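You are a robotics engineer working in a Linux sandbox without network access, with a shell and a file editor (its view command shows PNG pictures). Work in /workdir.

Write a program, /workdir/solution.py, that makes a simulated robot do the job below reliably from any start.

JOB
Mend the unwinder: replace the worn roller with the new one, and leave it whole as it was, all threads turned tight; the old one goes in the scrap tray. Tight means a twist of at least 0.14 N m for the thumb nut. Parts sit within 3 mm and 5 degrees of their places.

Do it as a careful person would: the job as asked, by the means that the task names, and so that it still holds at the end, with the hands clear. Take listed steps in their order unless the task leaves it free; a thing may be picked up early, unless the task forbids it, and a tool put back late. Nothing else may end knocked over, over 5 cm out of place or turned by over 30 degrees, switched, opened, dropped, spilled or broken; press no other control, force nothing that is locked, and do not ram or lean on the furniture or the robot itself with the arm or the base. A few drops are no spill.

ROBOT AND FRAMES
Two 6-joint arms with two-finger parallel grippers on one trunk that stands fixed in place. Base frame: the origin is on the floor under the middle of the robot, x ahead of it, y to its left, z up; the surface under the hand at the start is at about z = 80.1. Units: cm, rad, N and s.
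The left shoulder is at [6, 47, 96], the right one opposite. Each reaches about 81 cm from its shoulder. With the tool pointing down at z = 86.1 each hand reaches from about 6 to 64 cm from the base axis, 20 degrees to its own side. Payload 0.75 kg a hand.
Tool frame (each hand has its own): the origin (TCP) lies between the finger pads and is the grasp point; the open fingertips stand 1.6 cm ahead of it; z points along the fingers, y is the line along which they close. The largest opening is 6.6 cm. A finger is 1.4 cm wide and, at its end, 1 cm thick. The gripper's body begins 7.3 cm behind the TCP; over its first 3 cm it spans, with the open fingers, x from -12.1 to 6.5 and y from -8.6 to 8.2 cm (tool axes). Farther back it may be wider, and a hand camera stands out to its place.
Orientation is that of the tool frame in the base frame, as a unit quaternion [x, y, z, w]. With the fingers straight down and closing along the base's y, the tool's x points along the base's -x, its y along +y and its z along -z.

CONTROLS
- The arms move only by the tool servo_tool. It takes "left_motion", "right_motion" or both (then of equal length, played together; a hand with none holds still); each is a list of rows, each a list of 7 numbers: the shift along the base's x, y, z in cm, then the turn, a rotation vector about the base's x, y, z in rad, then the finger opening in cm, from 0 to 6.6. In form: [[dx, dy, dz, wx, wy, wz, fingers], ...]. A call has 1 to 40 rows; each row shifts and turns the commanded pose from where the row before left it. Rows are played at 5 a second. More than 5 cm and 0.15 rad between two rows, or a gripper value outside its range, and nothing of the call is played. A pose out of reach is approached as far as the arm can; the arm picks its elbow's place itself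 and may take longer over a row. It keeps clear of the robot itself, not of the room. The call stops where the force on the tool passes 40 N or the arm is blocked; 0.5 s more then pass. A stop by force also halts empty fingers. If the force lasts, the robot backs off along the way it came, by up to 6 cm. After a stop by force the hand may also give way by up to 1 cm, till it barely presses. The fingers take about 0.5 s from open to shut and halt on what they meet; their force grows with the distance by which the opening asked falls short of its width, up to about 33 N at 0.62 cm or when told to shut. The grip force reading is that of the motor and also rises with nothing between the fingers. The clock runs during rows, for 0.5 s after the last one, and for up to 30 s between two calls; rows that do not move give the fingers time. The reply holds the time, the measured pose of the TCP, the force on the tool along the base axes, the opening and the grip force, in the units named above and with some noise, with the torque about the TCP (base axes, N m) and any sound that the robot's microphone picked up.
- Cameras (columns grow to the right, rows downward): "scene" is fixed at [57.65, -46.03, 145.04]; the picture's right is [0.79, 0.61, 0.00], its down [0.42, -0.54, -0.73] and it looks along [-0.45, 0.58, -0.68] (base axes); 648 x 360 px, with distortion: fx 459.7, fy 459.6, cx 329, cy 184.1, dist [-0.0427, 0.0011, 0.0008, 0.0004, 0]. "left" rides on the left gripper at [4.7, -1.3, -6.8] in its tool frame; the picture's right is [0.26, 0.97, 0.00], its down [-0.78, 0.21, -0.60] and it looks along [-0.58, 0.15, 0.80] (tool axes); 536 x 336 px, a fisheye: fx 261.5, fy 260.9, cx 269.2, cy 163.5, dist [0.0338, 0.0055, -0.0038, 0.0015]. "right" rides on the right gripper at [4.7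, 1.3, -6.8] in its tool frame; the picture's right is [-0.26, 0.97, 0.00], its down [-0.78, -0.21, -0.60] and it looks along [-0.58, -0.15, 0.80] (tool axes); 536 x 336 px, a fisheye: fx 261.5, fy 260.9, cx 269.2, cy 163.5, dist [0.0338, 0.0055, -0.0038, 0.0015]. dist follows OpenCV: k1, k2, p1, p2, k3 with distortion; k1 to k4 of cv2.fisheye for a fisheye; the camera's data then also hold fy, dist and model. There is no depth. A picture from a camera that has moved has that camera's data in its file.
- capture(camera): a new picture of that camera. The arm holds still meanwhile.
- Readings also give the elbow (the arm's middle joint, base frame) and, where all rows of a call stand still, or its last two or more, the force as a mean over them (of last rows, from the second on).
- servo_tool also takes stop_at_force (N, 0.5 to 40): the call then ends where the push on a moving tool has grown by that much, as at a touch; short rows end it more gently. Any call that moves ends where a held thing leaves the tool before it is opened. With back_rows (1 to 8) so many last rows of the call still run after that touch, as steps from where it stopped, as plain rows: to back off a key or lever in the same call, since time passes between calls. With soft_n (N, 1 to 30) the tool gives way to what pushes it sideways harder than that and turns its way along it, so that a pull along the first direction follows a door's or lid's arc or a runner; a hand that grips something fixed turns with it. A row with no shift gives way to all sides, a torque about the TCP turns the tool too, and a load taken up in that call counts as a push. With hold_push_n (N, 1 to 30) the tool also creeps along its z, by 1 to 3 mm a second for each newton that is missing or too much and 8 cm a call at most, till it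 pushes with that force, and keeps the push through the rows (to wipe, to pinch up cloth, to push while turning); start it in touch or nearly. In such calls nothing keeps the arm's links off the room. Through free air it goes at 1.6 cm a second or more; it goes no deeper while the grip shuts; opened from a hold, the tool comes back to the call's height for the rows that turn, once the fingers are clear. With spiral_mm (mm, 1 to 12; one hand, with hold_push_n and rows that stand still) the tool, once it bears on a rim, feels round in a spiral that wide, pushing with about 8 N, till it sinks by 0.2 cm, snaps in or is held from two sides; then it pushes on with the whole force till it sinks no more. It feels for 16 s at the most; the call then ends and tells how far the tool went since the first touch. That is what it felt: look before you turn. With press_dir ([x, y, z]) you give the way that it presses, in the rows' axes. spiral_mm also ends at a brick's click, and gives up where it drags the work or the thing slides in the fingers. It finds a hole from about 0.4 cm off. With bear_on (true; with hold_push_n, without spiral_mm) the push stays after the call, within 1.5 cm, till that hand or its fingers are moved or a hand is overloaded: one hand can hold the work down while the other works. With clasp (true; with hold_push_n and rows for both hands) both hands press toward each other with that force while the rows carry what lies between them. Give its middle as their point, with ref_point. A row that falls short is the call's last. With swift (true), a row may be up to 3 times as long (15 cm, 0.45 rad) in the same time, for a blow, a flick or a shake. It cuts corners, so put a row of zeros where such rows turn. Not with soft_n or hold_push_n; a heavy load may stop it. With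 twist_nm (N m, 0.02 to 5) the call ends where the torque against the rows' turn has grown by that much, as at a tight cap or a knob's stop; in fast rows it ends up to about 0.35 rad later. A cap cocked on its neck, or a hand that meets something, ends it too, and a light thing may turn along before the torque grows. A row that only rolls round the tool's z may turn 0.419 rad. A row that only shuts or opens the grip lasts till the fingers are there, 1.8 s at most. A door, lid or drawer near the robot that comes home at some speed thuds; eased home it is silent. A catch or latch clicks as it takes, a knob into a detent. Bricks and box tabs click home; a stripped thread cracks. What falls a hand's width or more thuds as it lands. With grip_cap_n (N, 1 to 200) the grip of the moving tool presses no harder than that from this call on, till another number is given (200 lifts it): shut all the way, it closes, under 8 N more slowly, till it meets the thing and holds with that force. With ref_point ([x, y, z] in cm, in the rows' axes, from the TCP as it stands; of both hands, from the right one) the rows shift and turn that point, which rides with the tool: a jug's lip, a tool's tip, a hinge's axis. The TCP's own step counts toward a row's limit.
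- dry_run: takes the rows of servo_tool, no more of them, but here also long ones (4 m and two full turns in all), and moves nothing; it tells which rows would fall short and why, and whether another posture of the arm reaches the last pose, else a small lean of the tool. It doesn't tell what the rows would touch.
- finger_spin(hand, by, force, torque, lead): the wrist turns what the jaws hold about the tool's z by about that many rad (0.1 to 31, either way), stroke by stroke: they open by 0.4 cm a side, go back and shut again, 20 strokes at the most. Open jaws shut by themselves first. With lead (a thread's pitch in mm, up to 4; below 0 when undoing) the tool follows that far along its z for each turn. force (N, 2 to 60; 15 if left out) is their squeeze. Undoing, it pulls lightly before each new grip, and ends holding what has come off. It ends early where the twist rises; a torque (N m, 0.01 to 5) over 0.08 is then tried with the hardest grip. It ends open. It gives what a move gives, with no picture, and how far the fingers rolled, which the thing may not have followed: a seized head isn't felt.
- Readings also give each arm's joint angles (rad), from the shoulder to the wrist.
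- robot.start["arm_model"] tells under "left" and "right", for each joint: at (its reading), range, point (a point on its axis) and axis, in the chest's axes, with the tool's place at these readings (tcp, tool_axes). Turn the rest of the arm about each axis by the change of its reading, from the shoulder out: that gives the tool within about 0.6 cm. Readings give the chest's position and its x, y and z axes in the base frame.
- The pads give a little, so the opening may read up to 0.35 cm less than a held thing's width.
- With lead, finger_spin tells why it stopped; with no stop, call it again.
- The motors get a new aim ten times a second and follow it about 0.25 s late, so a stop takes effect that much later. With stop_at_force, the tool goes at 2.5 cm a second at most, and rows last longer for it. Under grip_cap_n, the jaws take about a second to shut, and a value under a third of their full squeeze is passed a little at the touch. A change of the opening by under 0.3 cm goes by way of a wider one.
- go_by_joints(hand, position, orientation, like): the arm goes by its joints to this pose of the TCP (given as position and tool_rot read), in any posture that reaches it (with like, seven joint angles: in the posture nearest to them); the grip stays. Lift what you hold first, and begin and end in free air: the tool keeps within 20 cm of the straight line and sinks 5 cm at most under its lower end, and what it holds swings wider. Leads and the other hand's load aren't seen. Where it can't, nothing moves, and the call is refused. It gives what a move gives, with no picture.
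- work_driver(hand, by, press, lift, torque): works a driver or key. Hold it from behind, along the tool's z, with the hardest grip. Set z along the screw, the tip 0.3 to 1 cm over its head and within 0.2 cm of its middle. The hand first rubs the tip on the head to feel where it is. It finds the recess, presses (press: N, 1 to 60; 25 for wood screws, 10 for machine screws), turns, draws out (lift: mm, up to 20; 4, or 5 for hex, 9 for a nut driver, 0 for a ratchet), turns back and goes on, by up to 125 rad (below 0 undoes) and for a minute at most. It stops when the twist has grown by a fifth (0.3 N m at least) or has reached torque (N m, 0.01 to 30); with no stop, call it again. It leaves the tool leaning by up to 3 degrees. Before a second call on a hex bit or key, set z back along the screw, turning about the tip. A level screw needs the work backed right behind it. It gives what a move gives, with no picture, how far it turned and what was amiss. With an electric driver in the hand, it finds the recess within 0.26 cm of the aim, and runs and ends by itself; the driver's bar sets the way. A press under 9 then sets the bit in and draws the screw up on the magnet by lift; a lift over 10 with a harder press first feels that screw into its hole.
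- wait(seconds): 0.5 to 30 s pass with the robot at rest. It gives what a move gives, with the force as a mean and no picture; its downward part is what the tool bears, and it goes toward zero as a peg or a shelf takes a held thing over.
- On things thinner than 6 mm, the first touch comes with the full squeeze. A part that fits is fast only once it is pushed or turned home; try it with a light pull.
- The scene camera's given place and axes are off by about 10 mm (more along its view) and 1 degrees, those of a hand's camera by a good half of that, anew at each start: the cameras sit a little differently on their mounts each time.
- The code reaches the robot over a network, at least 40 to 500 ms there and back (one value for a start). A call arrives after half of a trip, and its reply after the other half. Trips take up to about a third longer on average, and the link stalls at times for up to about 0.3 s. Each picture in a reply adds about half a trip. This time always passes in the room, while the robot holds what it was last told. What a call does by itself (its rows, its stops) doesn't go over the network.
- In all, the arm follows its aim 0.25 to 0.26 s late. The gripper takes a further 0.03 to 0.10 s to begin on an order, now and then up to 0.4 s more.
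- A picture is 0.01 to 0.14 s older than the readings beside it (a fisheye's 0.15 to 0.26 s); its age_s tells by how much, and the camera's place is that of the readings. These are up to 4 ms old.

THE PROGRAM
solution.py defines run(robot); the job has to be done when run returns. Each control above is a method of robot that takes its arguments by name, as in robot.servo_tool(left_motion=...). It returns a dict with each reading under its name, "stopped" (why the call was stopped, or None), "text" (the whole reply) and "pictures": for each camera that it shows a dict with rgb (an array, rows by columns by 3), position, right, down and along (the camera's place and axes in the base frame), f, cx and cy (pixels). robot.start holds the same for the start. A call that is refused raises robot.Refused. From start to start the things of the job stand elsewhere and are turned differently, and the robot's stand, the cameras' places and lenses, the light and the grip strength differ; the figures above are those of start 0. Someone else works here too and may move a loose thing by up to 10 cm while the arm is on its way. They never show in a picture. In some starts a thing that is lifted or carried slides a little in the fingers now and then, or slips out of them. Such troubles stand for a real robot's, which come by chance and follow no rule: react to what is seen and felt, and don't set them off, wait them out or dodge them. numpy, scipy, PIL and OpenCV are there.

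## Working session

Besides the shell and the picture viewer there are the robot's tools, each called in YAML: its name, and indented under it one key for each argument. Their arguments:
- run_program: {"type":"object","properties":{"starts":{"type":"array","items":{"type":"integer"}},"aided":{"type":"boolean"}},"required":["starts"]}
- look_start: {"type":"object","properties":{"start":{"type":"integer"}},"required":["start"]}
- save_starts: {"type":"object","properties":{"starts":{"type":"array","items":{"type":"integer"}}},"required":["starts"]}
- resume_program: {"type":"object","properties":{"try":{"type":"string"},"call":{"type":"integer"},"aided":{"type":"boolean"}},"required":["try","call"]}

Start 0 reads:
t: 0.0
left_position: [34.34, 8.66, 102.57]
left_tool_rot: [0.001, 1.0, 0.005, -0.004]
left_contact_force: [0.1, 0.0, 0.2]
left_torque: [-0.01, -0.03, 0.03]
left_opening: 6.59
left_grasp_force: 0.1
left_joint angles: [0.934, 0.433, 0.0, 1.077, 0.0, 1.646, 0.932]
left_elbow: [16.66, 32.51, 120.71]
right_position: [26.33, -12.18, 107.62]
right_tool_rot: [-0.001, 1.0, -0.004, -0.003]
right_contact_force: [1.0, 0.5, -1.4]
right_torque: [0.03, -0.02, 0.0]
right_opening: 6.59
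right_grasp_force: 0.0
right_joint angles: [1.042, 0.161, 0.0, 1.312, 0.002, 1.677, 1.038]
right_elbow: [11.53, -38.05, 125.03]
chest position: [-0.01, -0.01, 96.0]
chest axes: [[1.0, -0.0002, 0.0], [0.0002, 1.0, 0.0], [0.0, 0.0, 1.0]]
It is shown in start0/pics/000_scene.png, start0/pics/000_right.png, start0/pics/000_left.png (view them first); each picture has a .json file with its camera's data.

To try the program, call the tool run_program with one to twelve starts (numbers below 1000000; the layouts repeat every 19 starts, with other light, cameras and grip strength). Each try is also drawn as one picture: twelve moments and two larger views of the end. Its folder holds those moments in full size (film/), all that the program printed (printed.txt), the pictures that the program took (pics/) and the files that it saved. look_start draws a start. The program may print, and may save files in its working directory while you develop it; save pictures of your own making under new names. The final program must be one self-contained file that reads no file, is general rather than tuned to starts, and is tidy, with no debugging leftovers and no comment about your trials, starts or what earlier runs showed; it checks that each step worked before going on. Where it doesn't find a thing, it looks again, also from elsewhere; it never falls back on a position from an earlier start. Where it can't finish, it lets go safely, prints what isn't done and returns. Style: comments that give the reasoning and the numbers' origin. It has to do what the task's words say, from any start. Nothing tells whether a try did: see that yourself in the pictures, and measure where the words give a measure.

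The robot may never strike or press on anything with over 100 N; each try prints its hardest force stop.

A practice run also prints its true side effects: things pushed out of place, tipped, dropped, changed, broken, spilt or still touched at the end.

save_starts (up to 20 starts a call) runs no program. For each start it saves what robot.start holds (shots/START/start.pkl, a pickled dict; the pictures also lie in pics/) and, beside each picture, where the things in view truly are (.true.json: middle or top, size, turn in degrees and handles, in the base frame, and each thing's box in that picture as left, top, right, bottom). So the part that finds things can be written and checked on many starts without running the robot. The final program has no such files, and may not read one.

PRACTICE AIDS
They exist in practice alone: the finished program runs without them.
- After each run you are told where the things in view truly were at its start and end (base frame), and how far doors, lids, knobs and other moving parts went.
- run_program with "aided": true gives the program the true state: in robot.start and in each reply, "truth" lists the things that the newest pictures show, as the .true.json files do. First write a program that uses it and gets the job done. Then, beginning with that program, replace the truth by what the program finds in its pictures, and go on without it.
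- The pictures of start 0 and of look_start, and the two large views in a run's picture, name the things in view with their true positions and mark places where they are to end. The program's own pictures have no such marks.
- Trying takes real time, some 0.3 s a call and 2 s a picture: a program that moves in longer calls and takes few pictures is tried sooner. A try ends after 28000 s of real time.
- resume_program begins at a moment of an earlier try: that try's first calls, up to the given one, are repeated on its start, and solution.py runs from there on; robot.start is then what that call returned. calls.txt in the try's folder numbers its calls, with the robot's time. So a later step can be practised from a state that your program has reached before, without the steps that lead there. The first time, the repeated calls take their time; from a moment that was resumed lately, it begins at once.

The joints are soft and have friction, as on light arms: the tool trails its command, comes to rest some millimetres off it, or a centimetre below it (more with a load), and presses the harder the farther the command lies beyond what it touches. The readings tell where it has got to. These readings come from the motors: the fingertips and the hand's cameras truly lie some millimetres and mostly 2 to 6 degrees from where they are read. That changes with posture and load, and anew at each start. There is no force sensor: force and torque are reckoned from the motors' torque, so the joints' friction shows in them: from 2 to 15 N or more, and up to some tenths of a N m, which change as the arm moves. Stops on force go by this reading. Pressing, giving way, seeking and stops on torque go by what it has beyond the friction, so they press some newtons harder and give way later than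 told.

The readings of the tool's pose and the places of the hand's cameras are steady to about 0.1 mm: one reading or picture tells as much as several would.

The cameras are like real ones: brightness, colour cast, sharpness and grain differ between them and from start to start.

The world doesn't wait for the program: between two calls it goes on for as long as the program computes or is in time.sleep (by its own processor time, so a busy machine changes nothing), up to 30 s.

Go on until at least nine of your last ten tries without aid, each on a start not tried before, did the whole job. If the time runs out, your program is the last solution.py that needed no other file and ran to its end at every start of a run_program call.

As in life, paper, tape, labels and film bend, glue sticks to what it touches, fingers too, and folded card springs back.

```bash
cd /workdir; ls -laR . | head -50; cat start0/pics/*.json; nproc; free -g; python3 -V; pip list 2>/dev/null
```

```text
.:
total 16
drwxr-xr-x  4 agent agent 4096 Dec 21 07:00 .
drwxr-xr-x 22 root  root  4096 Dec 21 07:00 ..
drwxr-xr-x  2 agent agent 4096 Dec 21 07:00 pics
drwxr-xr-x  3 agent agent 4096 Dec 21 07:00 start0

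./pics:
total 8
drwxr-xr-x 2 agent agent 4096 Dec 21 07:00 .
drwxr-xr-x 4 agent agent 4096 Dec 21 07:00 ..

./start0:
total 12
drwxr-xr-x 3 agent agent 4096 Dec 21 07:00 .
drwxr-xr-x 4 agent agent 4096 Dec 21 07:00 ..
drwxr-xr-x 2 agent agent 4096 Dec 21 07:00 pics

./start0/pics:
total 864
drwxr-xr-x 2 agent agent   4096 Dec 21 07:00 .
drwxr-xr-x 3 agent agent   4096 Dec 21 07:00 ..
-rw-r--r-- 1 agent agent    269 Jan  1  1970 000_left.json
-rw-r--r-- 1 agent agent 270151 Jan  1  1970 000_left.png
-rw-r--r-- 1 agent agent    274 Jan  1  1970 000_right.json
-rw-r--r-- 1 agent agent 245859 Jan  1  1970 000_right.png
-rw-r--r-- 1 agent agent    274 Jan  1  1970 000_scene.json
-rw-r--r-- 1 agent agent 341611 Jan  1  1970 000_scene.png
{"position": [29.58, 7.3, 109.49], "right": [-0.2559, 0.9667, 0.0118], "down": [0.7799, 0.1992, 0.5934], "along": [0.5712, 0.161, -0.8048], "f": 261.5, "cx": 269.2, "cy": 163.5, "fy": 260.9, "dist": [0.0338, 0.0055, -0.0038, 0.0015], "model": "fisheye", "age_s": 0.202}{"position": [21.62, -10.88, 114.47], "right": [0.2531, 0.9674, -0.0085], "down": [0.7795, -0.1988, 0.5939], "along": [0.5729, -0.157, -0.8044], "f": 261.5, "cx": 269.2, "cy": 163.5, "fy": 260.9, "dist": [0.0338, 0.0055, -0.0038, 0.0015], "model": "fisheye", "age_s": 0.164}{"position": [57.65, -46.03, 145.04], "right": [0.7905, 0.6125, 0.0], "down": [0.4169, -0.5381, -0.7325], "along": [-0.4486, 0.5791, -0.6807], "f": 459.7, "cx": 329.0, "cy": 184.1, "fy": 459.6, "dist": [-0.0427, 0.0011, 0.0008, 0.0004, 0], "model": "radial", "age_s": 0.123}2
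               total        used        free      shared  buff/cache   available
Mem:               3           0           3           0           0           3
Swap:              0           0           0
Python 3.13.15
```

View /workdir/start0/pics/000_scene.png

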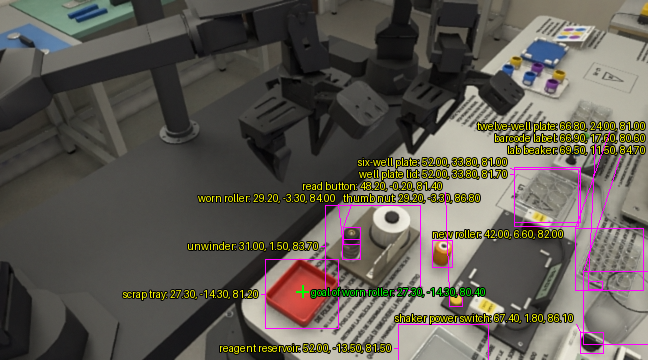

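View /workdir/start0/pics/000_right.png

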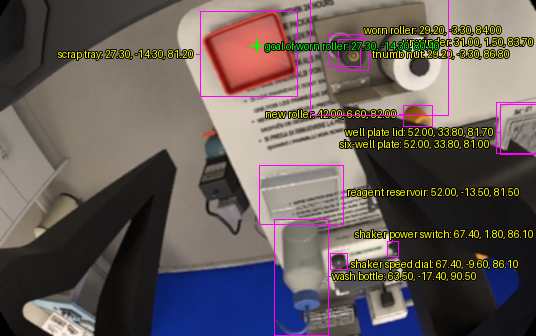

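View /workdir/start0/pics/000_left.png

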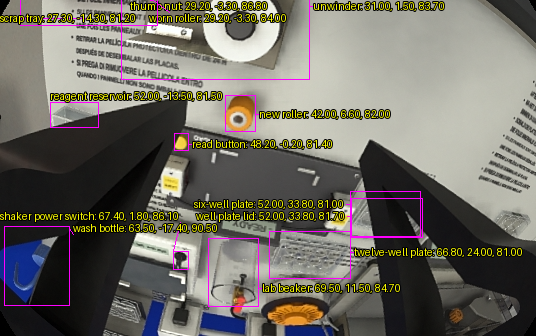

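save_starts:
  starts: [0,1,2,3,4,5,6,7,8,9,10,11,12,13,14,15,16,17,18]

```text
shots/0: start.pkl, pics/000_scene.true.json, pics/000_right.true.json, pics/000_left.true.json
shots/1: start.pkl, pics/000_scene.true.json, pics/000_right.true.json, pics/000_left.true.json
shots/2: start.pkl, pics/000_scene.true.json, pics/000_right.true.json, pics/000_left.true.json
shots/3: start.pkl, pics/000_scene.true.json, pics/000_right.true.json, pics/000_left.true.json
shots/4: start.pkl, pics/000_scene.true.json, pics/000_right.true.json, pics/000_left.true.json
shots/5: start.pkl, pics/000_scene.true.json, pics/000_right.true.json, pics/000_left.true.json
shots/6: start.pkl, pics/000_scene.true.json, pics/000_right.true.json, pics/000_left.true.json
shots/7: start.pkl, pics/000_scene.true.json, pics/000_right.true.json, pics/000_left.true.json
shots/8: start.pkl, pics/000_scene.true.json, pics/000_right.true.json, pics/000_left.true.json
shots/9: start.pkl, pics/000_scene.true.json, pics/000_right.true.json, pics/000_left.true.json
shots/10: start.pkl, pics/000_scene.true.json, pics/000_right.true.json, pics/000_left.true.json
shots/11: start.pkl, pics/000_scene.true.json, pics/000_right.true.json, pics/000_left.true.json
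shots/12: start.pkl, pics/000_scene.true.json, pics/000_right.true.json, pics/000_left.true.json
shots/13: start.pkl, pics/000_scene.true.json, pics/000_right.true.json, pics/000_left.true.json
shots/14: start.pkl, pics/000_scene.true.json, pics/000_right.true.json, pics/000_left.true.json
shots/15: start.pkl, pics/000_scene.true.json, pics/000_right.true.json, pics/000_left.true.json
shots/16: start.pkl, pics/000_scene.true.json, pics/000_right.true.json, pics/000_left.true.json
shots/17: start.pkl, pics/000_scene.true.json, pics/000_right.true.json, pics/000_left.true.json
shots/18: start.pkl, pics/000_scene.true.json, pics/000_right.true.json, pics/000_left.true.json
```

```bash
cd /workdir; python3 -c "
import numpy, scipy, cv2, PIL; print(numpy.__version__, scipy.__version__, cv2.__version__, PIL.__version__)
import importlib
for m in ['matplotlib','torch','sklearn','skimage','numba','mujoco']:
    try: importlib.import_module(m); print(m,'ok')
    except Exception as e: print(m,'no')
"; which gcc g++ cc
```

```text
2.3.5 1.16.1 4.12.0 12.3.0
matplotlib no
torch no
sklearn no
skimage no
numba no
mujoco okwhich: no gcc in (/usr/local/sbin:/usr/local/bin:/usr/sbin:/usr/bin:/sbin:/bin)
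which: no g++ in (/usr/local/sbin:/usr/local/bin:/usr/sbin:/usr/bin:/sbin:/bin)
which: no cc in (/usr/local/sbin:/usr/local/bin:/usr/sbin:/usr/bin:/sbin:/bin)
```

```bash
cd /workdir; cat shots/0/pics/000_scene.true.json; echo; python3 -c "
import pickle
d=pickle.load(open('shots/0/start.pkl','rb'))
for k,v in d.items():
    if k=='pictures':
        for c,p in v.items(): print(c,{a:(b if a!='rgb' else b.shape) for a,b in p.items()})
    else: print(k,repr(v))
"
```

```text
{"time_s": 0.0, "things": [{"name": "new roller", "centre": [42.0, 6.6, 82.0], "size": [3.0, 3.0, 4.0], "yaw": -75.0, "tilt": 0, "foot_top_z": [80.0, 84.0], "box": [432, 240, 452, 267]}, {"name": "thumb nut", "centre": [29.2, -3.3, 86.8], "size": [2.8, 2.8, 1.4], "yaw": -90.0, "tilt": 0, "foot_top_z": [86.1, 87.5], "box": [343, 227, 360, 244]}, {"name": "worn roller", "centre": [29.2, -3.3, 84.0], "size": [3.0, 3.0, 4.0], "yaw": -90.0, "tilt": 0, "foot_top_z": [82.0, 86.0], "box": [342, 239, 360, 259]}, {"name": "scrap tray", "top": [27.3, -14.3, 80.4], "size": [9.0, 7.8], "yaw": 93.0}, {"name": "unwinder", "centre": [31.0, 1.5, 83.7], "size": [15.0, 11.0, 7.4], "yaw": -90.0, "tilt": 0, "foot_top_z": [80.0, 87.3], "box": [325, 205, 420, 290]}, {"name": "read button", "centre": [48.2, -0.2, 81.4], "handles": [[48.2, -0.2, 81.7]], "moves": "slides", "axis": [0.0, 0.0, -1.0], "now": -0.0, "shut_open": [0.0, 0.4], "box": [449, 294, 462, 306]}, {"name": "scrap tray", "centre": [27.3, -14.3, 81.2], "size": [9.6, 8.4, 2.4], "yaw": 93.0, "tilt": 0, "foot_top_z": [80.0, 82.4], "box": [265, 259, 338, 328]}, {"name": "reagent reservoir", "centre": [52.0, -13.5, 81.5], "size": [12.8, 8.5, 3.1], "yaw": -94.0, "tilt": 0, "foot_top_z": [80.0, 83.1], "box": [398, 324, 488, 374]}, {"name": "well plate lid", "centre":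 [52.0, 33.8, 81.7], "size": [12.8, 8.6, 1.0], "yaw": -93.0, "tilt": 0, "foot_top_z": [81.3, 82.2], "box": [514, 167, 580, 222]}, {"name": "six-well plate", "centre": [52.0, 33.8, 81.0], "size": [12.8, 8.5, 2.0], "yaw": -93.0, "tilt": 0, "foot_top_z": [80.0, 82.0], "box": [514, 169, 578, 226]}, {"name": "shaker power switch", "centre": [67.4, 1.8, 86.1], "handles": [[67.4, 1.8, 86.6]], "moves": "turns", "axis": [0.0, 0.0, -1.0], "pivot": [67.4, 1.8, 85.2], "now": 0.0, "shut_open": [0.0, 60.0], "box": [580, 332, 603, 353]}, {"name": "lab beaker", "centre": [69.5, 11.5, 84.7], "size": [7.5, 7.1, 9.5], "yaw": -90.0, "tilt": 0, "foot_top_z": [80.0, 89.5], "box": [583, 271, 658, 344]}, {"name": "barcode label", "centre": [66.9, 17.6, 80.6], "size": [4.0, 0.8, 0.0], "yaw": 1.0, "tilt": 90, "foot_top_z": [80.2, 81.0], "box": [588, 281, 602, 289]}, {"name": "wash bottle", "centre": [63.5, -17.4, 90.5], "size": [10.3, 7.4, 20.9], "yaw": 110.0, "tilt": 0, "foot_top_z": [80.0, 100.9]}, {"name": "shaker speed dial", "centre": [67.4, -9.6, 86.1], "handles": [[67.4, -9.6, 86.2]], "moves": "turns", "axis": [0.0, 0.0, -1.0], "pivot": [67.4, -9.6, 85.2], "now": 0.0, "shut_open": [0.0, 300.0]}, {"name": "twelve-well plate", "centre": [66.8, 24.0, 81.0], "size": [12.8, 8.5, 2.0], "yaw": -89.0, "tilt": 0, "foot_top_z": [80.0, 82.0], "box": [575, 228, 643, 290]}]}
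stopped None
text 't: 0.0\nleft_position: [34.34, 8.66, 102.57]\nleft_tool_rot: [0.001, 1.0, 0.005, -0.004]\nleft_contact_force: [0.1, 0.0, 0.2]\nleft_torque: [-0.01, -0.03, 0.03]\nleft_opening: 6.59\nleft_grasp_force: 0.1\nleft_joint angles: [0.934, 0.433, 0.0, 1.077, 0.0, 1.646, 0.932]\nleft_elbow: [16.66, 32.51, 120.71]\nright_position: [26.33, -12.18, 107.62]\nright_tool_rot: [-0.001, 1.0, -0.004, -0.003]\nright_contact_force: [1.0, 0.5, -1.4]\nright_torque: [0.03, -0.02, 0.0]\nright_opening: 6.59\nright_grasp_force: 0.0\nright_joint angles: [1.042, 0.161, 0.0, 1.312, 0.002, 1.677, 1.038]\nright_elbow: [11.53, -38.05, 125.03]\nchest position: [-0.01, -0.01, 96.0]\nchest axes: [[1.0, -0.0002, 0.0], [0.0002, 1.0, 0.0], [0.0, 0.0, 1.0]]'
t 0.0
left_position [34.34, 8.66, 102.57]
left_tool_rot [0.001, 1.0, 0.005, -0.004]
left_contact_force [0.1, 0.0, 0.2]
left_torque [-0.01, -0.03, 0.03]
left_opening 6.59
left_grasp_force 0.1
left_joint angles [0.934, 0.433, 0.0, 1.077, 0.0, 1.646, 0.932]
left_elbow [16.66, 32.51, 120.71]
right_position [26.33, -12.18, 107.62]
right_tool_rot [-0.001, 1.0, -0.004, -0.003]
right_contact_force [1.0, 0.5, -1.4]
right_torque [0.03, -0.02, 0.0]
right_opening 6.59
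right_grasp_force 0.0
right_joint angles [1.042, 0.161, 0.0, 1.312, 0.002, 1.677, 1.038]
right_elbow [11.53, -38.05, 125.03]
chest position [-0.01, -0.01, 96.0]
chest axes [[1.0, -0.0002, 0.0], [0.0002, 1.0, 0.0], [0.0, 0.0, 1.0]]
scene {'position': array([ 57.65, -46.03, 145.04]), 'right': array([0.7905, 0.6125, 0.    ]), 'down': array([ 0.4169, -0.5381, -0.7325]), 'along': array([-0.4486,  0.5791, -0.6807]), 'f': 459.7, 'cx': 329.0, 'cy': 184.1, 'fy': 459.6, 'dist': array([-0.0427,  0.0011,  0.0008,  0.0004,  0.    ]), 'model': 'radial', 'age_s': 0.123, 'rgb': (360, 648, 3)}
right {'position': array([ 21.62, -10.88, 114.47]), 'right': array([ 0.2531,  0.9674, -0.0085]), 'down': array([ 0.7795, -0.1988,  0.5939]), 'along': array([ 0.5729, -0.157 , -0.8044]), 'f': 261.5, 'cx': 269.2, 'cy': 163.5, 'fy': 260.9, 'dist': array([ 0.0338,  0.0055, -0.0038,  0.0015]), 'model': 'fisheye', 'age_s': 0.164, 'rgb': (336, 536, 3)}
left {'position': array([ 29.58,   7.3 , 109.49]), 'right': array([-0.2559,  0.9667,  0.0118]), 'down': array([0.7799, 0.1992, 0.5934]), 'along': array([ 0.5712,  0.161 , -0.8048]), 'f': 261.5, 'cx': 269.2, 'cy': 163.5, 'fy': 260.9, 'dist': array([ 0.0338,  0.0055, -0.0038,  0.0015]), 'model': 'fisheye', 'age_s': 0.202, 'rgb': (336, 536, 3)}
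arm_model {'left': {'at': [0.93427, 0.43337, 0.0, 1.07652, 0.00017, 1.64532, 0.93235], 'range': [[-3.05433, 3.05433], [-1.81514, 1.22173], [0.0, 0.0], [0.03491, 3.10669], [-3.05433, 3.05433], [-1.8326, 2.19911], [-3.05433, 3.05433]], 'point': [[6.0, 47.0, -4.81], [6.0, 47.0, 0.0], [6.0, 47.0, 0.0], [16.7, 32.52, 24.73], [28.57, 16.47, 25.94], [34.5, 8.44, 26.55], [34.41, 8.55, 16.08]], 'axis': [[0.0, 0.0, -1.0], [0.8042, 0.5943, 0.0], [0.0, 0.0, 0.0], [0.8042, 0.5943, 0.0], [-0.5932, 0.8027, -0.0609], [0.8042, 0.5943, -0.0002], [0.0082, -0.0108, 0.9999]], 'slides': [False, False, False, False, False, False, False], 'tcp': [34.34, 8.66, 6.58], 'tool_axes': [[-1.0, 0.0012, 0.0074], [0.0013, 0.9999, 0.0108], [-0.0074, 0.0108, -0.9999]]}, 'right': {'at': [1.04144, 0.16005, 0.0, 1.31284, 0.00244, 1.67813, 1.03865], 'range': [[-3.05433, 3.05433], [-1.81514, 1.22173], [0.0, 0.0], [0.03491, 3.10669], [-3.05433, 3.05433], [-1.8326, 2.19911], [-3.05433, 3.05433]], 'point': [[6.0, -47.0, -4.8], [6.0, -47.0, 0.0], [6.0, -47.0, 0.0], [11.38, -37.8, 28.67], [21.44, -20.62, 30.62], [26.46, -12.03, 31.6], [26.39, -12.1, 21.13]], 'axis': [[0.0, 0.0, 1.0], [-0.8631, 0.5051, 0.0], [0.0, 0.0, 0.0], [-0.8631, 0.5051, 0.0], [0.5026, 0.859, 0.0978], [-0.8632, 0.5048, 0.0024], [-0.0068, -0.0069, -1.0]], 'slides': [False, False, False, False, False, False, False], 'tcp': [26.33, -12.17, 11.63], 'tool_axes': [[-1.0, -0.0022, 0.006], [-0.0023, 1.0, -0.0069], [-0.006, -0.0069, -1.0]]}}
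```

```bash
cd /workdir; mkdir -p dev view; cat > dev/mont.py <<'E'
import cv2,numpy as np,sys
def mont(ims,cols,out,labels=None):
    h=max(i.shape[0] for i in ims); w=max(i.shape[1] for i in ims)
    rows=(len(ims)+cols-1)//cols
    M=np.zeros((rows*h,cols*w,3),np.uint8)
    for k,i in enumerate(ims):
        i=i.copy()
        if labels: cv2.putText(i,str(labels[k]),(4,16),cv2.FONT_HERSHEY_SIMPLEX,0.55,(0,255,0),2)
        M[k//cols*h:k//cols*h+i.shape[0],k%cols*w:k%cols*w+i.shape[1]]=i
    cv2.imwrite(out,M)
E
python3 -c "
import sys; sys.path.insert(0,'dev')
from mont import *
for a,b in [(0,9),(9,19)]:
    mont([cv2.imread(f'shots/{s}/pics/000_scene.png') for s in range(a,b)],3,f'view/scene{a}.png',list(range(a,b)))
"
python3 - <<'E'
import json,pickle
for s in range(19):
    t=json.load(open(f'/workdir/shots/{s}/pics/000_scene.true.json'))
    print(s,type(t), len(t))
E
```

```text
0 <class 'dict'> 2
1 <class 'dict'> 2
2 <class 'dict'> 2
3 <class 'dict'> 2
4 <class 'dict'> 2
5 <class 'dict'> 2
6 <class 'dict'> 2
7 <class 'dict'> 2
8 <class 'dict'> 2
9 <class 'dict'> 2
10 <class 'dict'> 2
11 <class 'dict'> 2
12 <class 'dict'> 2
13 <class 'dict'> 2
14 <class 'dict'> 2
15 <class 'dict'> 2
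16 <class 'dict'> 2
17 <class 'dict'> 2
18 <class 'dict'> 2
```

View /workdir/view/scene0.png

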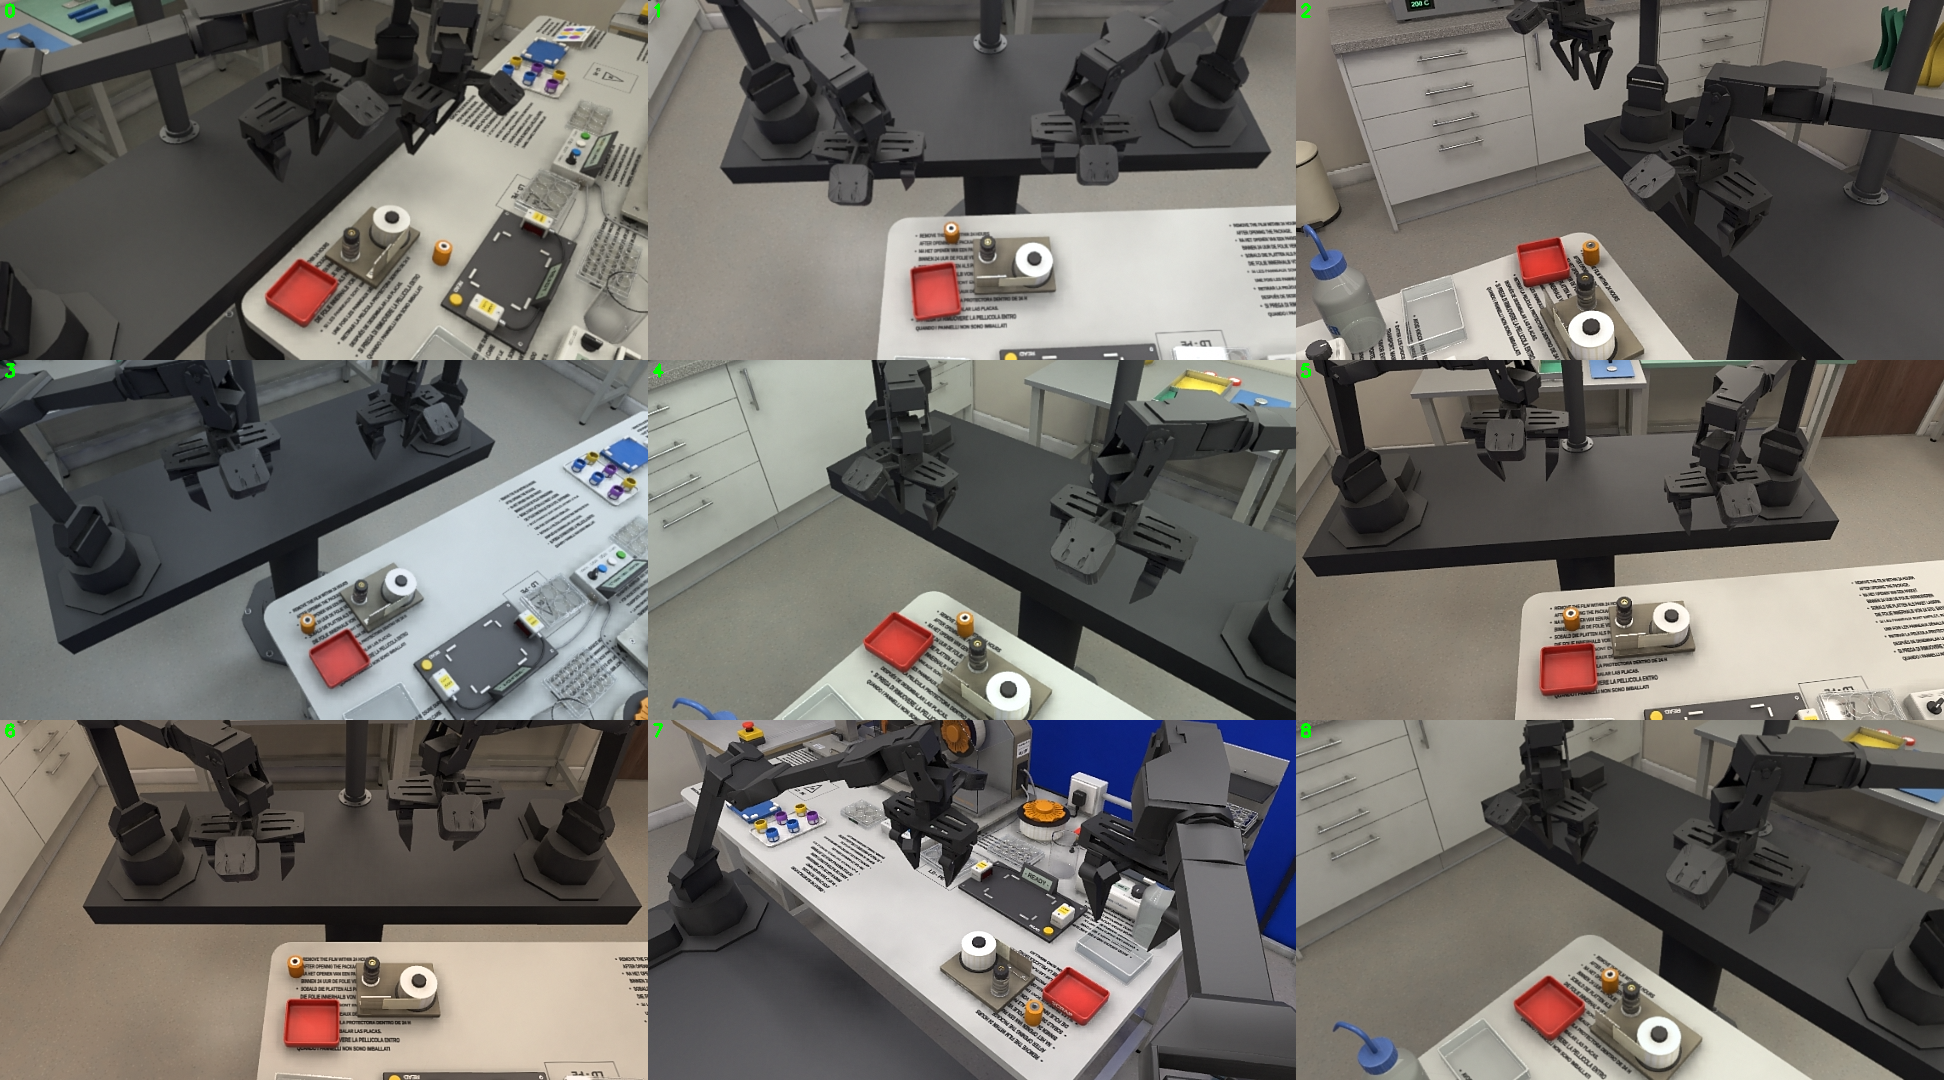

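View /workdir/view/scene9.png

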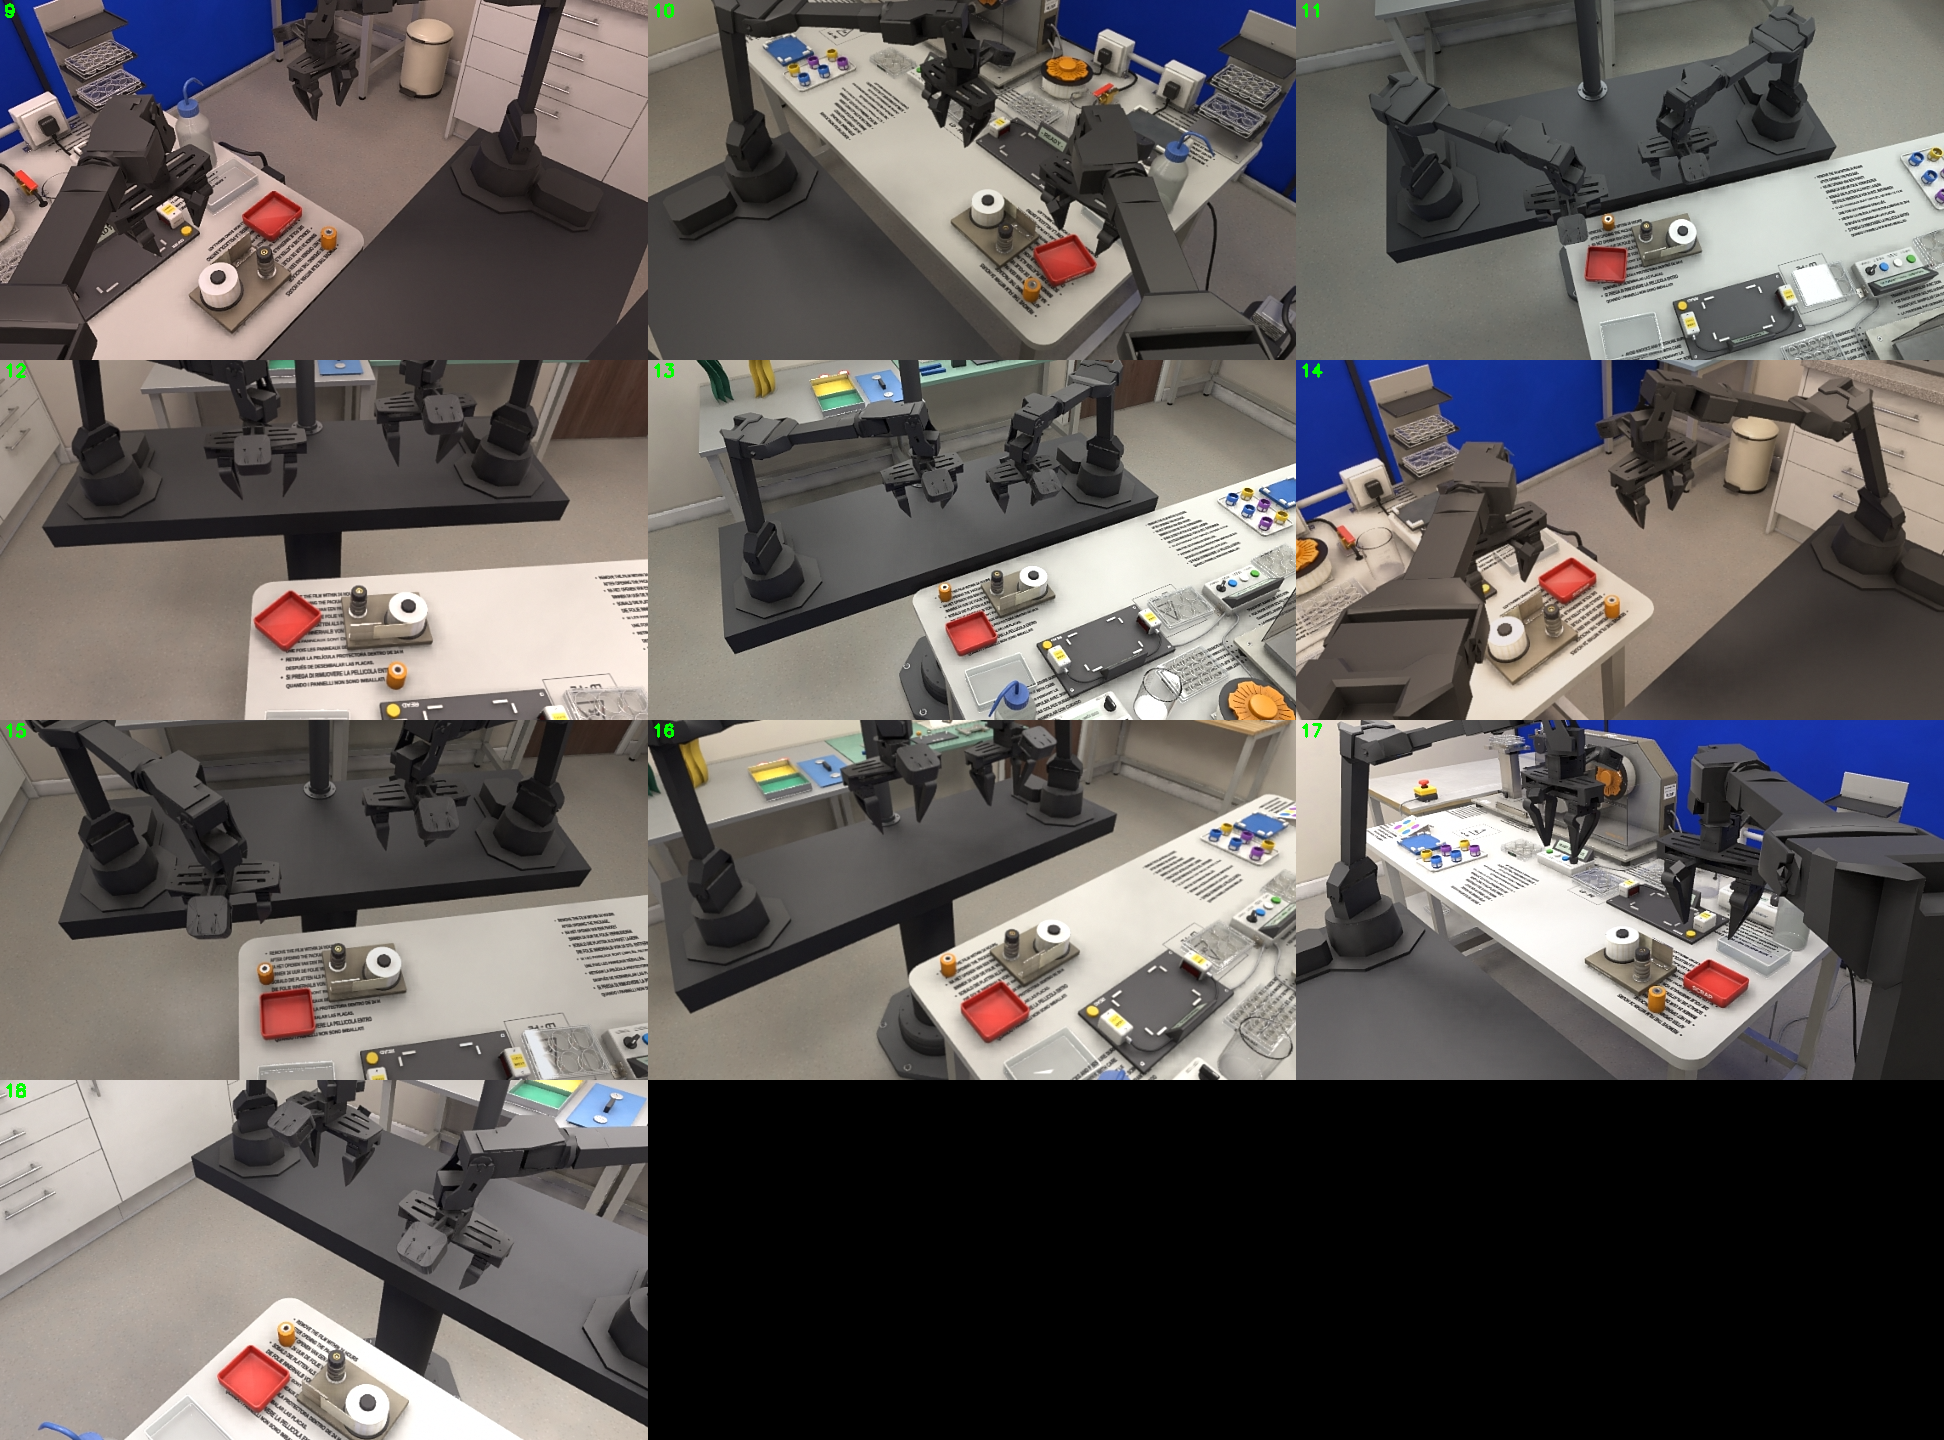

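```bash
cd /workdir; python3 - <<'E'
import json,pickle
for s in range(19):
    T={}
    for c in ['scene','left','right']:
        for t in json.load(open(f'/workdir/shots/{s}/pics/000_{c}.true.json'))['things']:
            if 'centre' in t: T[t['name']]=t
    d=pickle.load(open(f'shots/{s}/start.pkl','rb'))
    print(s,'L',d['left_position'],'R',d['right_position'],'cam',d['scene']['position'] if 'scene' in d else d['pictures']['scene']['position'])
    for n in ['unwinder','worn roller','thumb nut','new roller','scrap tray']:
        t=T.get(n)
        print('    ',n, t and (t['centre'],t['size'],t['yaw'],t['foot_top_z']))
    print('    ',[n for n in T if n not in ['unwinder','worn roller','thumb nut','new roller','scrap tray']][:30] if s<3 else '')
E
```

```text
0 L [34.34, 8.66, 102.57] R [26.33, -12.18, 107.62] cam [ 57.65 -46.03 145.04]
     unwinder ([31.0, 1.5, 83.7], [15.0, 11.0, 7.4], -90.0, [80.0, 87.3])
     worn roller ([29.2, -3.3, 84.0], [3.0, 3.0, 4.0], -90.0, [82.0, 86.0])
     thumb nut ([29.2, -3.3, 86.8], [2.8, 2.8, 1.4], -90.0, [86.1, 87.5])
     new roller ([42.0, 6.6, 82.0], [3.0, 3.0, 4.0], -75.0, [80.0, 84.0])
     scrap tray ([27.3, -14.3, 81.2], [9.6, 8.4, 2.4], 93.0, [80.0, 82.4])
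     ['read button', 'reagent reservoir', 'well plate lid', 'six-well plate', 'shaker power switch', 'lab beaker', 'barcode label', 'wash bottle', 'shaker speed dial', 'twelve-well plate']
1 L [33.81, 10.69, 102.6] R [36.49, -20.45, 102.74] cam [ 74.01  -5.57 158.41]
     unwinder ([41.0, 1.5, 83.7], [15.0, 11.0, 7.4], -90.0, [80.0, 87.3])
     worn roller ([39.2, -3.3, 84.0], [3.0, 3.0, 4.0], -90.0, [82.0, 86.0])
     thumb nut ([39.2, -3.3, 86.8], [2.8, 2.8, 1.4], -90.0, [86.1, 87.5])
     new roller ([34.3, -10.1, 82.0], [3.0, 3.0, 4.0], -140.0, [80.0, 84.0])
     scrap tray ([45.8, -13.1, 81.2], [9.6, 8.4, 2.4], -173.0, [80.0, 82.4])
     ['read button', 'reagent reservoir', 'wash bottle', 'well plate lid', 'six-well plate']
2 L [33.55, 11.34, 102.63] R [33.24, -25.46, 111.22] cam [ 63.33  45.61 140.43]
     unwinder ([46.0, 1.5, 83.7], [15.0, 11.0, 7.4], -90.0, [80.0, 87.3])
     worn roller ([44.2, -3.3, 84.0], [3.0, 3.0, 4.0], -90.0, [82.0, 86.0])
     thumb nut ([44.2, -3.3, 86.8], [2.8, 2.8, 1.4], -90.0, [86.1, 87.5])
     new roller ([38.3, -13.7, 82.0], [3.0, 3.0, 4.0], 30.0, [80.0, 84.0])
     scrap tray ([46.7, -16.8, 81.2], [9.6, 8.4, 2.4], 78.0, [80.0, 82.4])
     ['read button']
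3 L [27.7, 8.64, 109.52] R [27.95, -21.76, 113.91] cam [ 69.69 -31.81 155.88]
     unwinder ([41.0, 1.5, 83.7], [15.0, 11.0, 7.4], -90.0, [80.0, 87.3])
     worn roller ([39.2, -3.3, 84.0], [3.0, 3.0, 4.0], -90.0, [82.0, 86.0])
     thumb nut ([39.2, -3.3, 86.8], [2.8, 2.8, 1.4], -90.0, [86.1, 87.5])
     new roller ([38.8, -15.9, 82.0], [3.0, 3.0, 4.0], 131.0, [80.0, 84.0])
     scrap tray ([48.0, -14.0, 81.2], [9.6, 8.4, 2.4], -90.0, [80.0, 82.4])
     
4 L [35.02, 22.95, 108.64] R [34.07, -9.6, 102.56] cam [ 75.13  36.28 149.63]
     unwinder ([41.0, 11.5, 83.7], [15.0, 11.0, 7.4], -90.0, [80.0, 87.3])
     worn roller ([39.2, 6.7, 84.0], [3.0, 3.0, 4.0], -90.0, [82.0, 86.0])
     thumb nut ([39.2, 6.7, 86.8], [2.8, 2.8, 1.4], -90.0, [86.1, 87.5])
     new roller ([34.2, -0.2, 82.0], [3.0, 3.0, 4.0], -178.0, [80.0, 84.0])
     scrap tray ([43.8, -7.4, 81.2], [9.6, 8.4, 2.4], -86.0, [80.0, 82.4])
     
5 L [36.39, 20.57, 102.74] R [27.89, -8.02, 108.92] cam [ 86.41  -0.87 148.95]
     unwinder ([41.0, 11.5, 83.7], [15.0, 11.0, 7.4], -90.0, [80.0, 87.3])
     worn roller ([39.2, 6.7, 84.0], [3.0, 3.0, 4.0], -90.0, [82.0, 86.0])
     thumb nut ([39.2, 6.7, 86.8], [2.8, 2.8, 1.4], -90.0, [86.1, 87.5])
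     new roller ([38.1, -3.2, 82.0], [3.0, 3.0, 4.0], -170.0, [80.0, 84.0])
     scrap tray ([48.0, -4.0, 81.2], [9.6, 8.4, 2.4], -90.0, [80.0, 82.4])
     
6 L [27.26, 9.96, 109.56] R [31.35, -16.49, 107.18] cam [ 75.38  -3.54 152.75]
     unwinder ([36.0, 6.5, 83.7], [15.0, 11.0, 7.4], -90.0, [80.0, 87.3])
     worn roller ([34.2, 1.7, 84.0], [3.0, 3.0, 4.0], -90.0, [82.0, 86.0])
     thumb nut ([34.2, 1.7, 86.8], [2.8, 2.8, 1.4], -90.0, [86.1, 87.5])
     new roller ([31.8, -12.6, 82.0], [3.0, 3.0, 4.0], -130.0, [80.0, 84.0])
     scrap tray ([43.0, -9.0, 81.2], [9.6, 8.4, 2.4], -90.0, [80.0, 82.4])
     
7 L [28.94, 2.68, 107.17] R [30.28, -28.92, 114.43] cam [-10.04 -43.32 150.65]
     unwinder ([36.0, -3.5, 83.7], [15.0, 11.0, 7.4], -90.0, [80.0, 87.3])
     worn roller ([34.2, -8.3, 84.0], [3.0, 3.0, 4.0], -90.0, [82.0, 86.0])
     thumb nut ([34.2, -8.3, 86.8], [2.8, 2.8, 1.4], -90.0, [86.1, 87.5])
     new roller ([34.1, -16.2, 82.0], [3.0, 3.0, 4.0], -134.0, [80.0, 84.0])
     scrap tray ([43.0, -19.0, 81.2], [9.6, 8.4, 2.4], -90.0, [80.0, 82.4])
     
8 L [34.84, 23.19, 108.71] R [34.53, -7.7, 102.53] cam [ 74.    40.36 148.34]
     unwinder ([41.0, 16.5, 83.7], [15.0, 11.0, 7.4], -90.0, [80.0, 87.3])
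     worn roller ([39.2, 11.7, 84.0], [3.0, 3.0, 4.0], -90.0, [82.0, 86.0])
     thumb nut ([39.2, 11.7, 86.8], [2.8, 2.8, 1.4], -90.0, [86.1, 87.5])
     new roller ([37.5, 5.3, 82.0], [3.0, 3.0, 4.0], -18.0, [80.0, 84.0])
     scrap tray ([48.0, 1.0, 81.2], [9.6, 8.4, 2.4], -90.0, [80.0, 82.4])
     
9 L [32.3, 14.51, 102.64] R [35.41, -22.33, 102.67] cam [ -9.77  34.45 152.7 ]
     unwinder ([31.0, 6.5, 83.7], [15.0, 11.0, 7.4], -90.0, [80.0, 87.3])
     worn roller ([29.2, 1.7, 84.0], [3.0, 3.0, 4.0], -90.0, [82.0, 86.0])
     thumb nut ([29.2, 1.7, 86.8], [2.8, 2.8, 1.4], -90.0, [86.1, 87.5])
     new roller ([25.1, -11.2, 82.0], [3.0, 3.0, 4.0], -16.0, [80.0, 84.0])
     scrap tray ([38.0, -9.0, 81.2], [9.6, 8.4, 2.4], -90.0, [80.0, 82.4])
     
10 L [32.68, 13.64, 104.76] R [32.4, -14.23, 102.65] cam [ -4.98 -34.92 154.44]
     unwinder ([36.0, 6.5, 83.7], [15.0, 11.0, 7.4], -90.0, [80.0, 87.3])
     worn roller ([34.2, 1.7, 84.0], [3.0, 3.0, 4.0], -90.0, [82.0, 86.0])
     thumb nut ([34.2, 1.7, 86.8], [2.8, 2.8, 1.4], -90.0, [86.1, 87.5])
     new roller ([31.0, -8.9, 82.0], [3.0, 3.0, 4.0], -125.0, [80.0, 84.0])
     scrap tray ([40.9, -8.1, 81.2], [9.6, 8.4, 2.4], -19.0, [80.0, 82.4])
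     
11 L [27.84, 8.18, 106.39] R [31.96, -15.27, 106.08] cam [ 79.6  -17.02 187.23]
     unwinder ([31.0, 6.5, 83.7], [15.0, 11.0, 7.4], -90.0, [80.0, 87.3])
     worn roller ([29.2, 1.7, 84.0], [3.0, 3.0, 4.0], -90.0, [82.0, 86.0])
     thumb nut ([29.2, 1.7, 86.8], [2.8, 2.8, 1.4], -90.0, [86.1, 87.5])
     new roller ([23.1, -6.3, 82.0], [3.0, 3.0, 4.0], 100.0, [80.0, 84.0])
     scrap tray ([33.7, -9.5, 81.2], [9.6, 8.4, 2.4], 71.0, [80.0, 82.4])
     
12 L [30.81, 17.52, 105.84] R [34.08, -9.46, 102.53] cam [ 90.7   -1.7  145.79]
     unwinder ([46.0, 11.5, 83.7], [15.0, 11.0, 7.4], -90.0, [80.0, 87.3])
     worn roller ([44.2, 6.7, 84.0], [3.0, 3.0, 4.0], -90.0, [82.0, 86.0])
     thumb nut ([44.2, 6.7, 86.8], [2.8, 2.8, 1.4], -90.0, [86.1, 87.5])
     new roller ([57.8, 11.2, 82.0], [3.0, 3.0, 4.0], -165.0, [80.0, 84.0])
     scrap tray ([44.9, -6.1, 81.2], [9.6, 8.4, 2.4], -47.0, [80.0, 82.4])
     
13 L [28.08, 7.25, 105.21] R [26.26, -12.32, 110.02] cam [ 99.02 -31.69 168.28]
     unwinder ([31.0, 6.5, 83.7], [15.0, 11.0, 7.4], -90.0, [80.0, 87.3])
     worn roller ([29.2, 1.7, 84.0], [3.0, 3.0, 4.0], -90.0, [82.0, 86.0])
     thumb nut ([29.2, 1.7, 86.8], [2.8, 2.8, 1.4], -90.0, [86.1, 87.5])
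     new roller ([24.8, -10.1, 82.0], [3.0, 3.0, 4.0], -14.0, [80.0, 84.0])
     scrap tray ([38.0, -9.0, 81.2], [9.6, 8.4, 2.4], -90.0, [80.0, 82.4])
     
14 L [36.19, 20.99, 102.68] R [28.83, -3.44, 106.64] cam [-10.71  41.8  148.97]
     unwinder ([41.0, 16.5, 83.7], [15.0, 11.0, 7.4], -90.0, [80.0, 87.3])
     worn roller ([39.2, 11.7, 84.0], [3.0, 3.0, 4.0], -90.0, [82.0, 86.0])
     thumb nut ([39.2, 11.7, 86.8], [2.8, 2.8, 1.4], -90.0, [86.1, 87.5])
     new roller ([35.4, 0.2, 82.0], [3.0, 3.0, 4.0], 19.0, [80.0, 84.0])
     scrap tray ([48.0, 1.0, 81.2], [9.6, 8.4, 2.4], -90.0, [80.0, 82.4])
     
15 L [27.84, 8.28, 107.54] R [36.7, -20.06, 102.67] cam [ 75.31 -12.55 153.73]
     unwinder ([36.0, 1.5, 83.7], [15.0, 11.0, 7.4], -90.0, [80.0, 87.3])
     worn roller ([34.2, -3.3, 84.0], [3.0, 3.0, 4.0], -90.0, [82.0, 86.0])
     thumb nut ([34.2, -3.3, 86.8], [2.8, 2.8, 1.4], -90.0, [86.1, 87.5])
     new roller ([34.6, -17.4, 82.0], [3.0, 3.0, 4.0], -62.0, [80.0, 84.0])
     scrap tray ([43.0, -14.0, 81.2], [9.6, 8.4, 2.4], -90.0, [80.0, 82.4])
     
16 L [28.46, 5.77, 108.03] R [30.71, -17.6, 110.03] cam [ 86.54 -41.64 139.41]
     unwinder ([46.0, 1.5, 83.7], [15.0, 11.0, 7.4], -90.0, [80.0, 87.3])
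     worn roller ([44.2, -3.3, 84.0], [3.0, 3.0, 4.0], -90.0, [82.0, 86.0])
     thumb nut ([44.2, -3.3, 86.8], [2.8, 2.8, 1.4], -90.0, [86.1, 87.5])
     new roller ([39.7, -15.3, 82.0], [3.0, 3.0, 4.0], -109.0, [80.0, 84.0])
     scrap tray ([53.0, -14.0, 81.2], [9.6, 8.4, 2.4], -90.0, [80.0, 82.4])
     
17 L [27.74, 8.52, 109.7] R [31.23, -16.67, 105.03] cam [-13.96 -46.56 136.39]
     unwinder ([41.0, 6.5, 83.7], [15.0, 11.0, 7.4], -90.0, [80.0, 87.3])
     worn roller ([39.2, 1.7, 84.0], [3.0, 3.0, 4.0], -90.0, [82.0, 86.0])
     thumb nut ([39.2, 1.7, 86.8], [2.8, 2.8, 1.4], -90.0, [86.1, 87.5])
     new roller ([35.8, -5.0, 82.0], [3.0, 3.0, 4.0], 71.0, [80.0, 84.0])
     scrap tray ([48.0, -9.0, 81.2], [9.6, 8.4, 2.4], -90.0, [80.0, 82.4])
     
18 L [31.72, 15.85, 102.71] R [28.25, -6.8, 109.03] cam [ 78.33  31.63 152.05]
     unwinder ([46.0, 11.5, 83.7], [15.0, 11.0, 7.4], -90.0, [80.0, 87.3])
     worn roller ([44.2, 6.7, 84.0], [3.0, 3.0, 4.0], -90.0, [82.0, 86.0])
     thumb nut ([44.2, 6.7, 86.8], [2.8, 2.8, 1.4], -90.0, [86.1, 87.5])
     new roller ([43.3, -5.2, 82.0], [3.0, 3.0, 4.0], -91.0, [80.0, 84.0])
     scrap tray ([53.0, -4.0, 81.2], [9.6, 8.4, 2.4], -90.0, [80.0, 82.4])
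     
```

```bash
cd /workdir; python3 - <<'E'
import sys,json; sys.path.insert(0,'dev')
from mont import *
ims=[];L=[]
for s in [0,2,4,6,7,8,9,12,14,17,18,10]:
    im=cv2.imread(f'shots/{s}/pics/000_scene.png')
    t=[t for t in json.load(open(f'shots/{s}/pics/000_scene.true.json'))['things'] if t['name']=='unwinder'][0]
    b=t['box']; cx=(b[0]+b[2])//2; cy=(b[1]+b[3])//2
    im=cv2.copyMakeBorder(im,100,100,100,100,0)
    c=im[cy+100-55:cy+100+55,cx+100-60:cx+100+60]
    ims.append(cv2.resize(c,None,fx=4,fy=4,interpolation=cv2.INTER_CUBIC));L.append(s)
mont(ims,4,'view/unw.png',L)
ims=[];L=[]
for s in range(6):
  for c in ['left','right']:
    ims.append(cv2.imread(f'shots/{s}/pics/000_{c}.png'));L.append(f'{s}{c}')
mont(ims,3,'view/hand.png',L)
E
```

```text
(no output)
```

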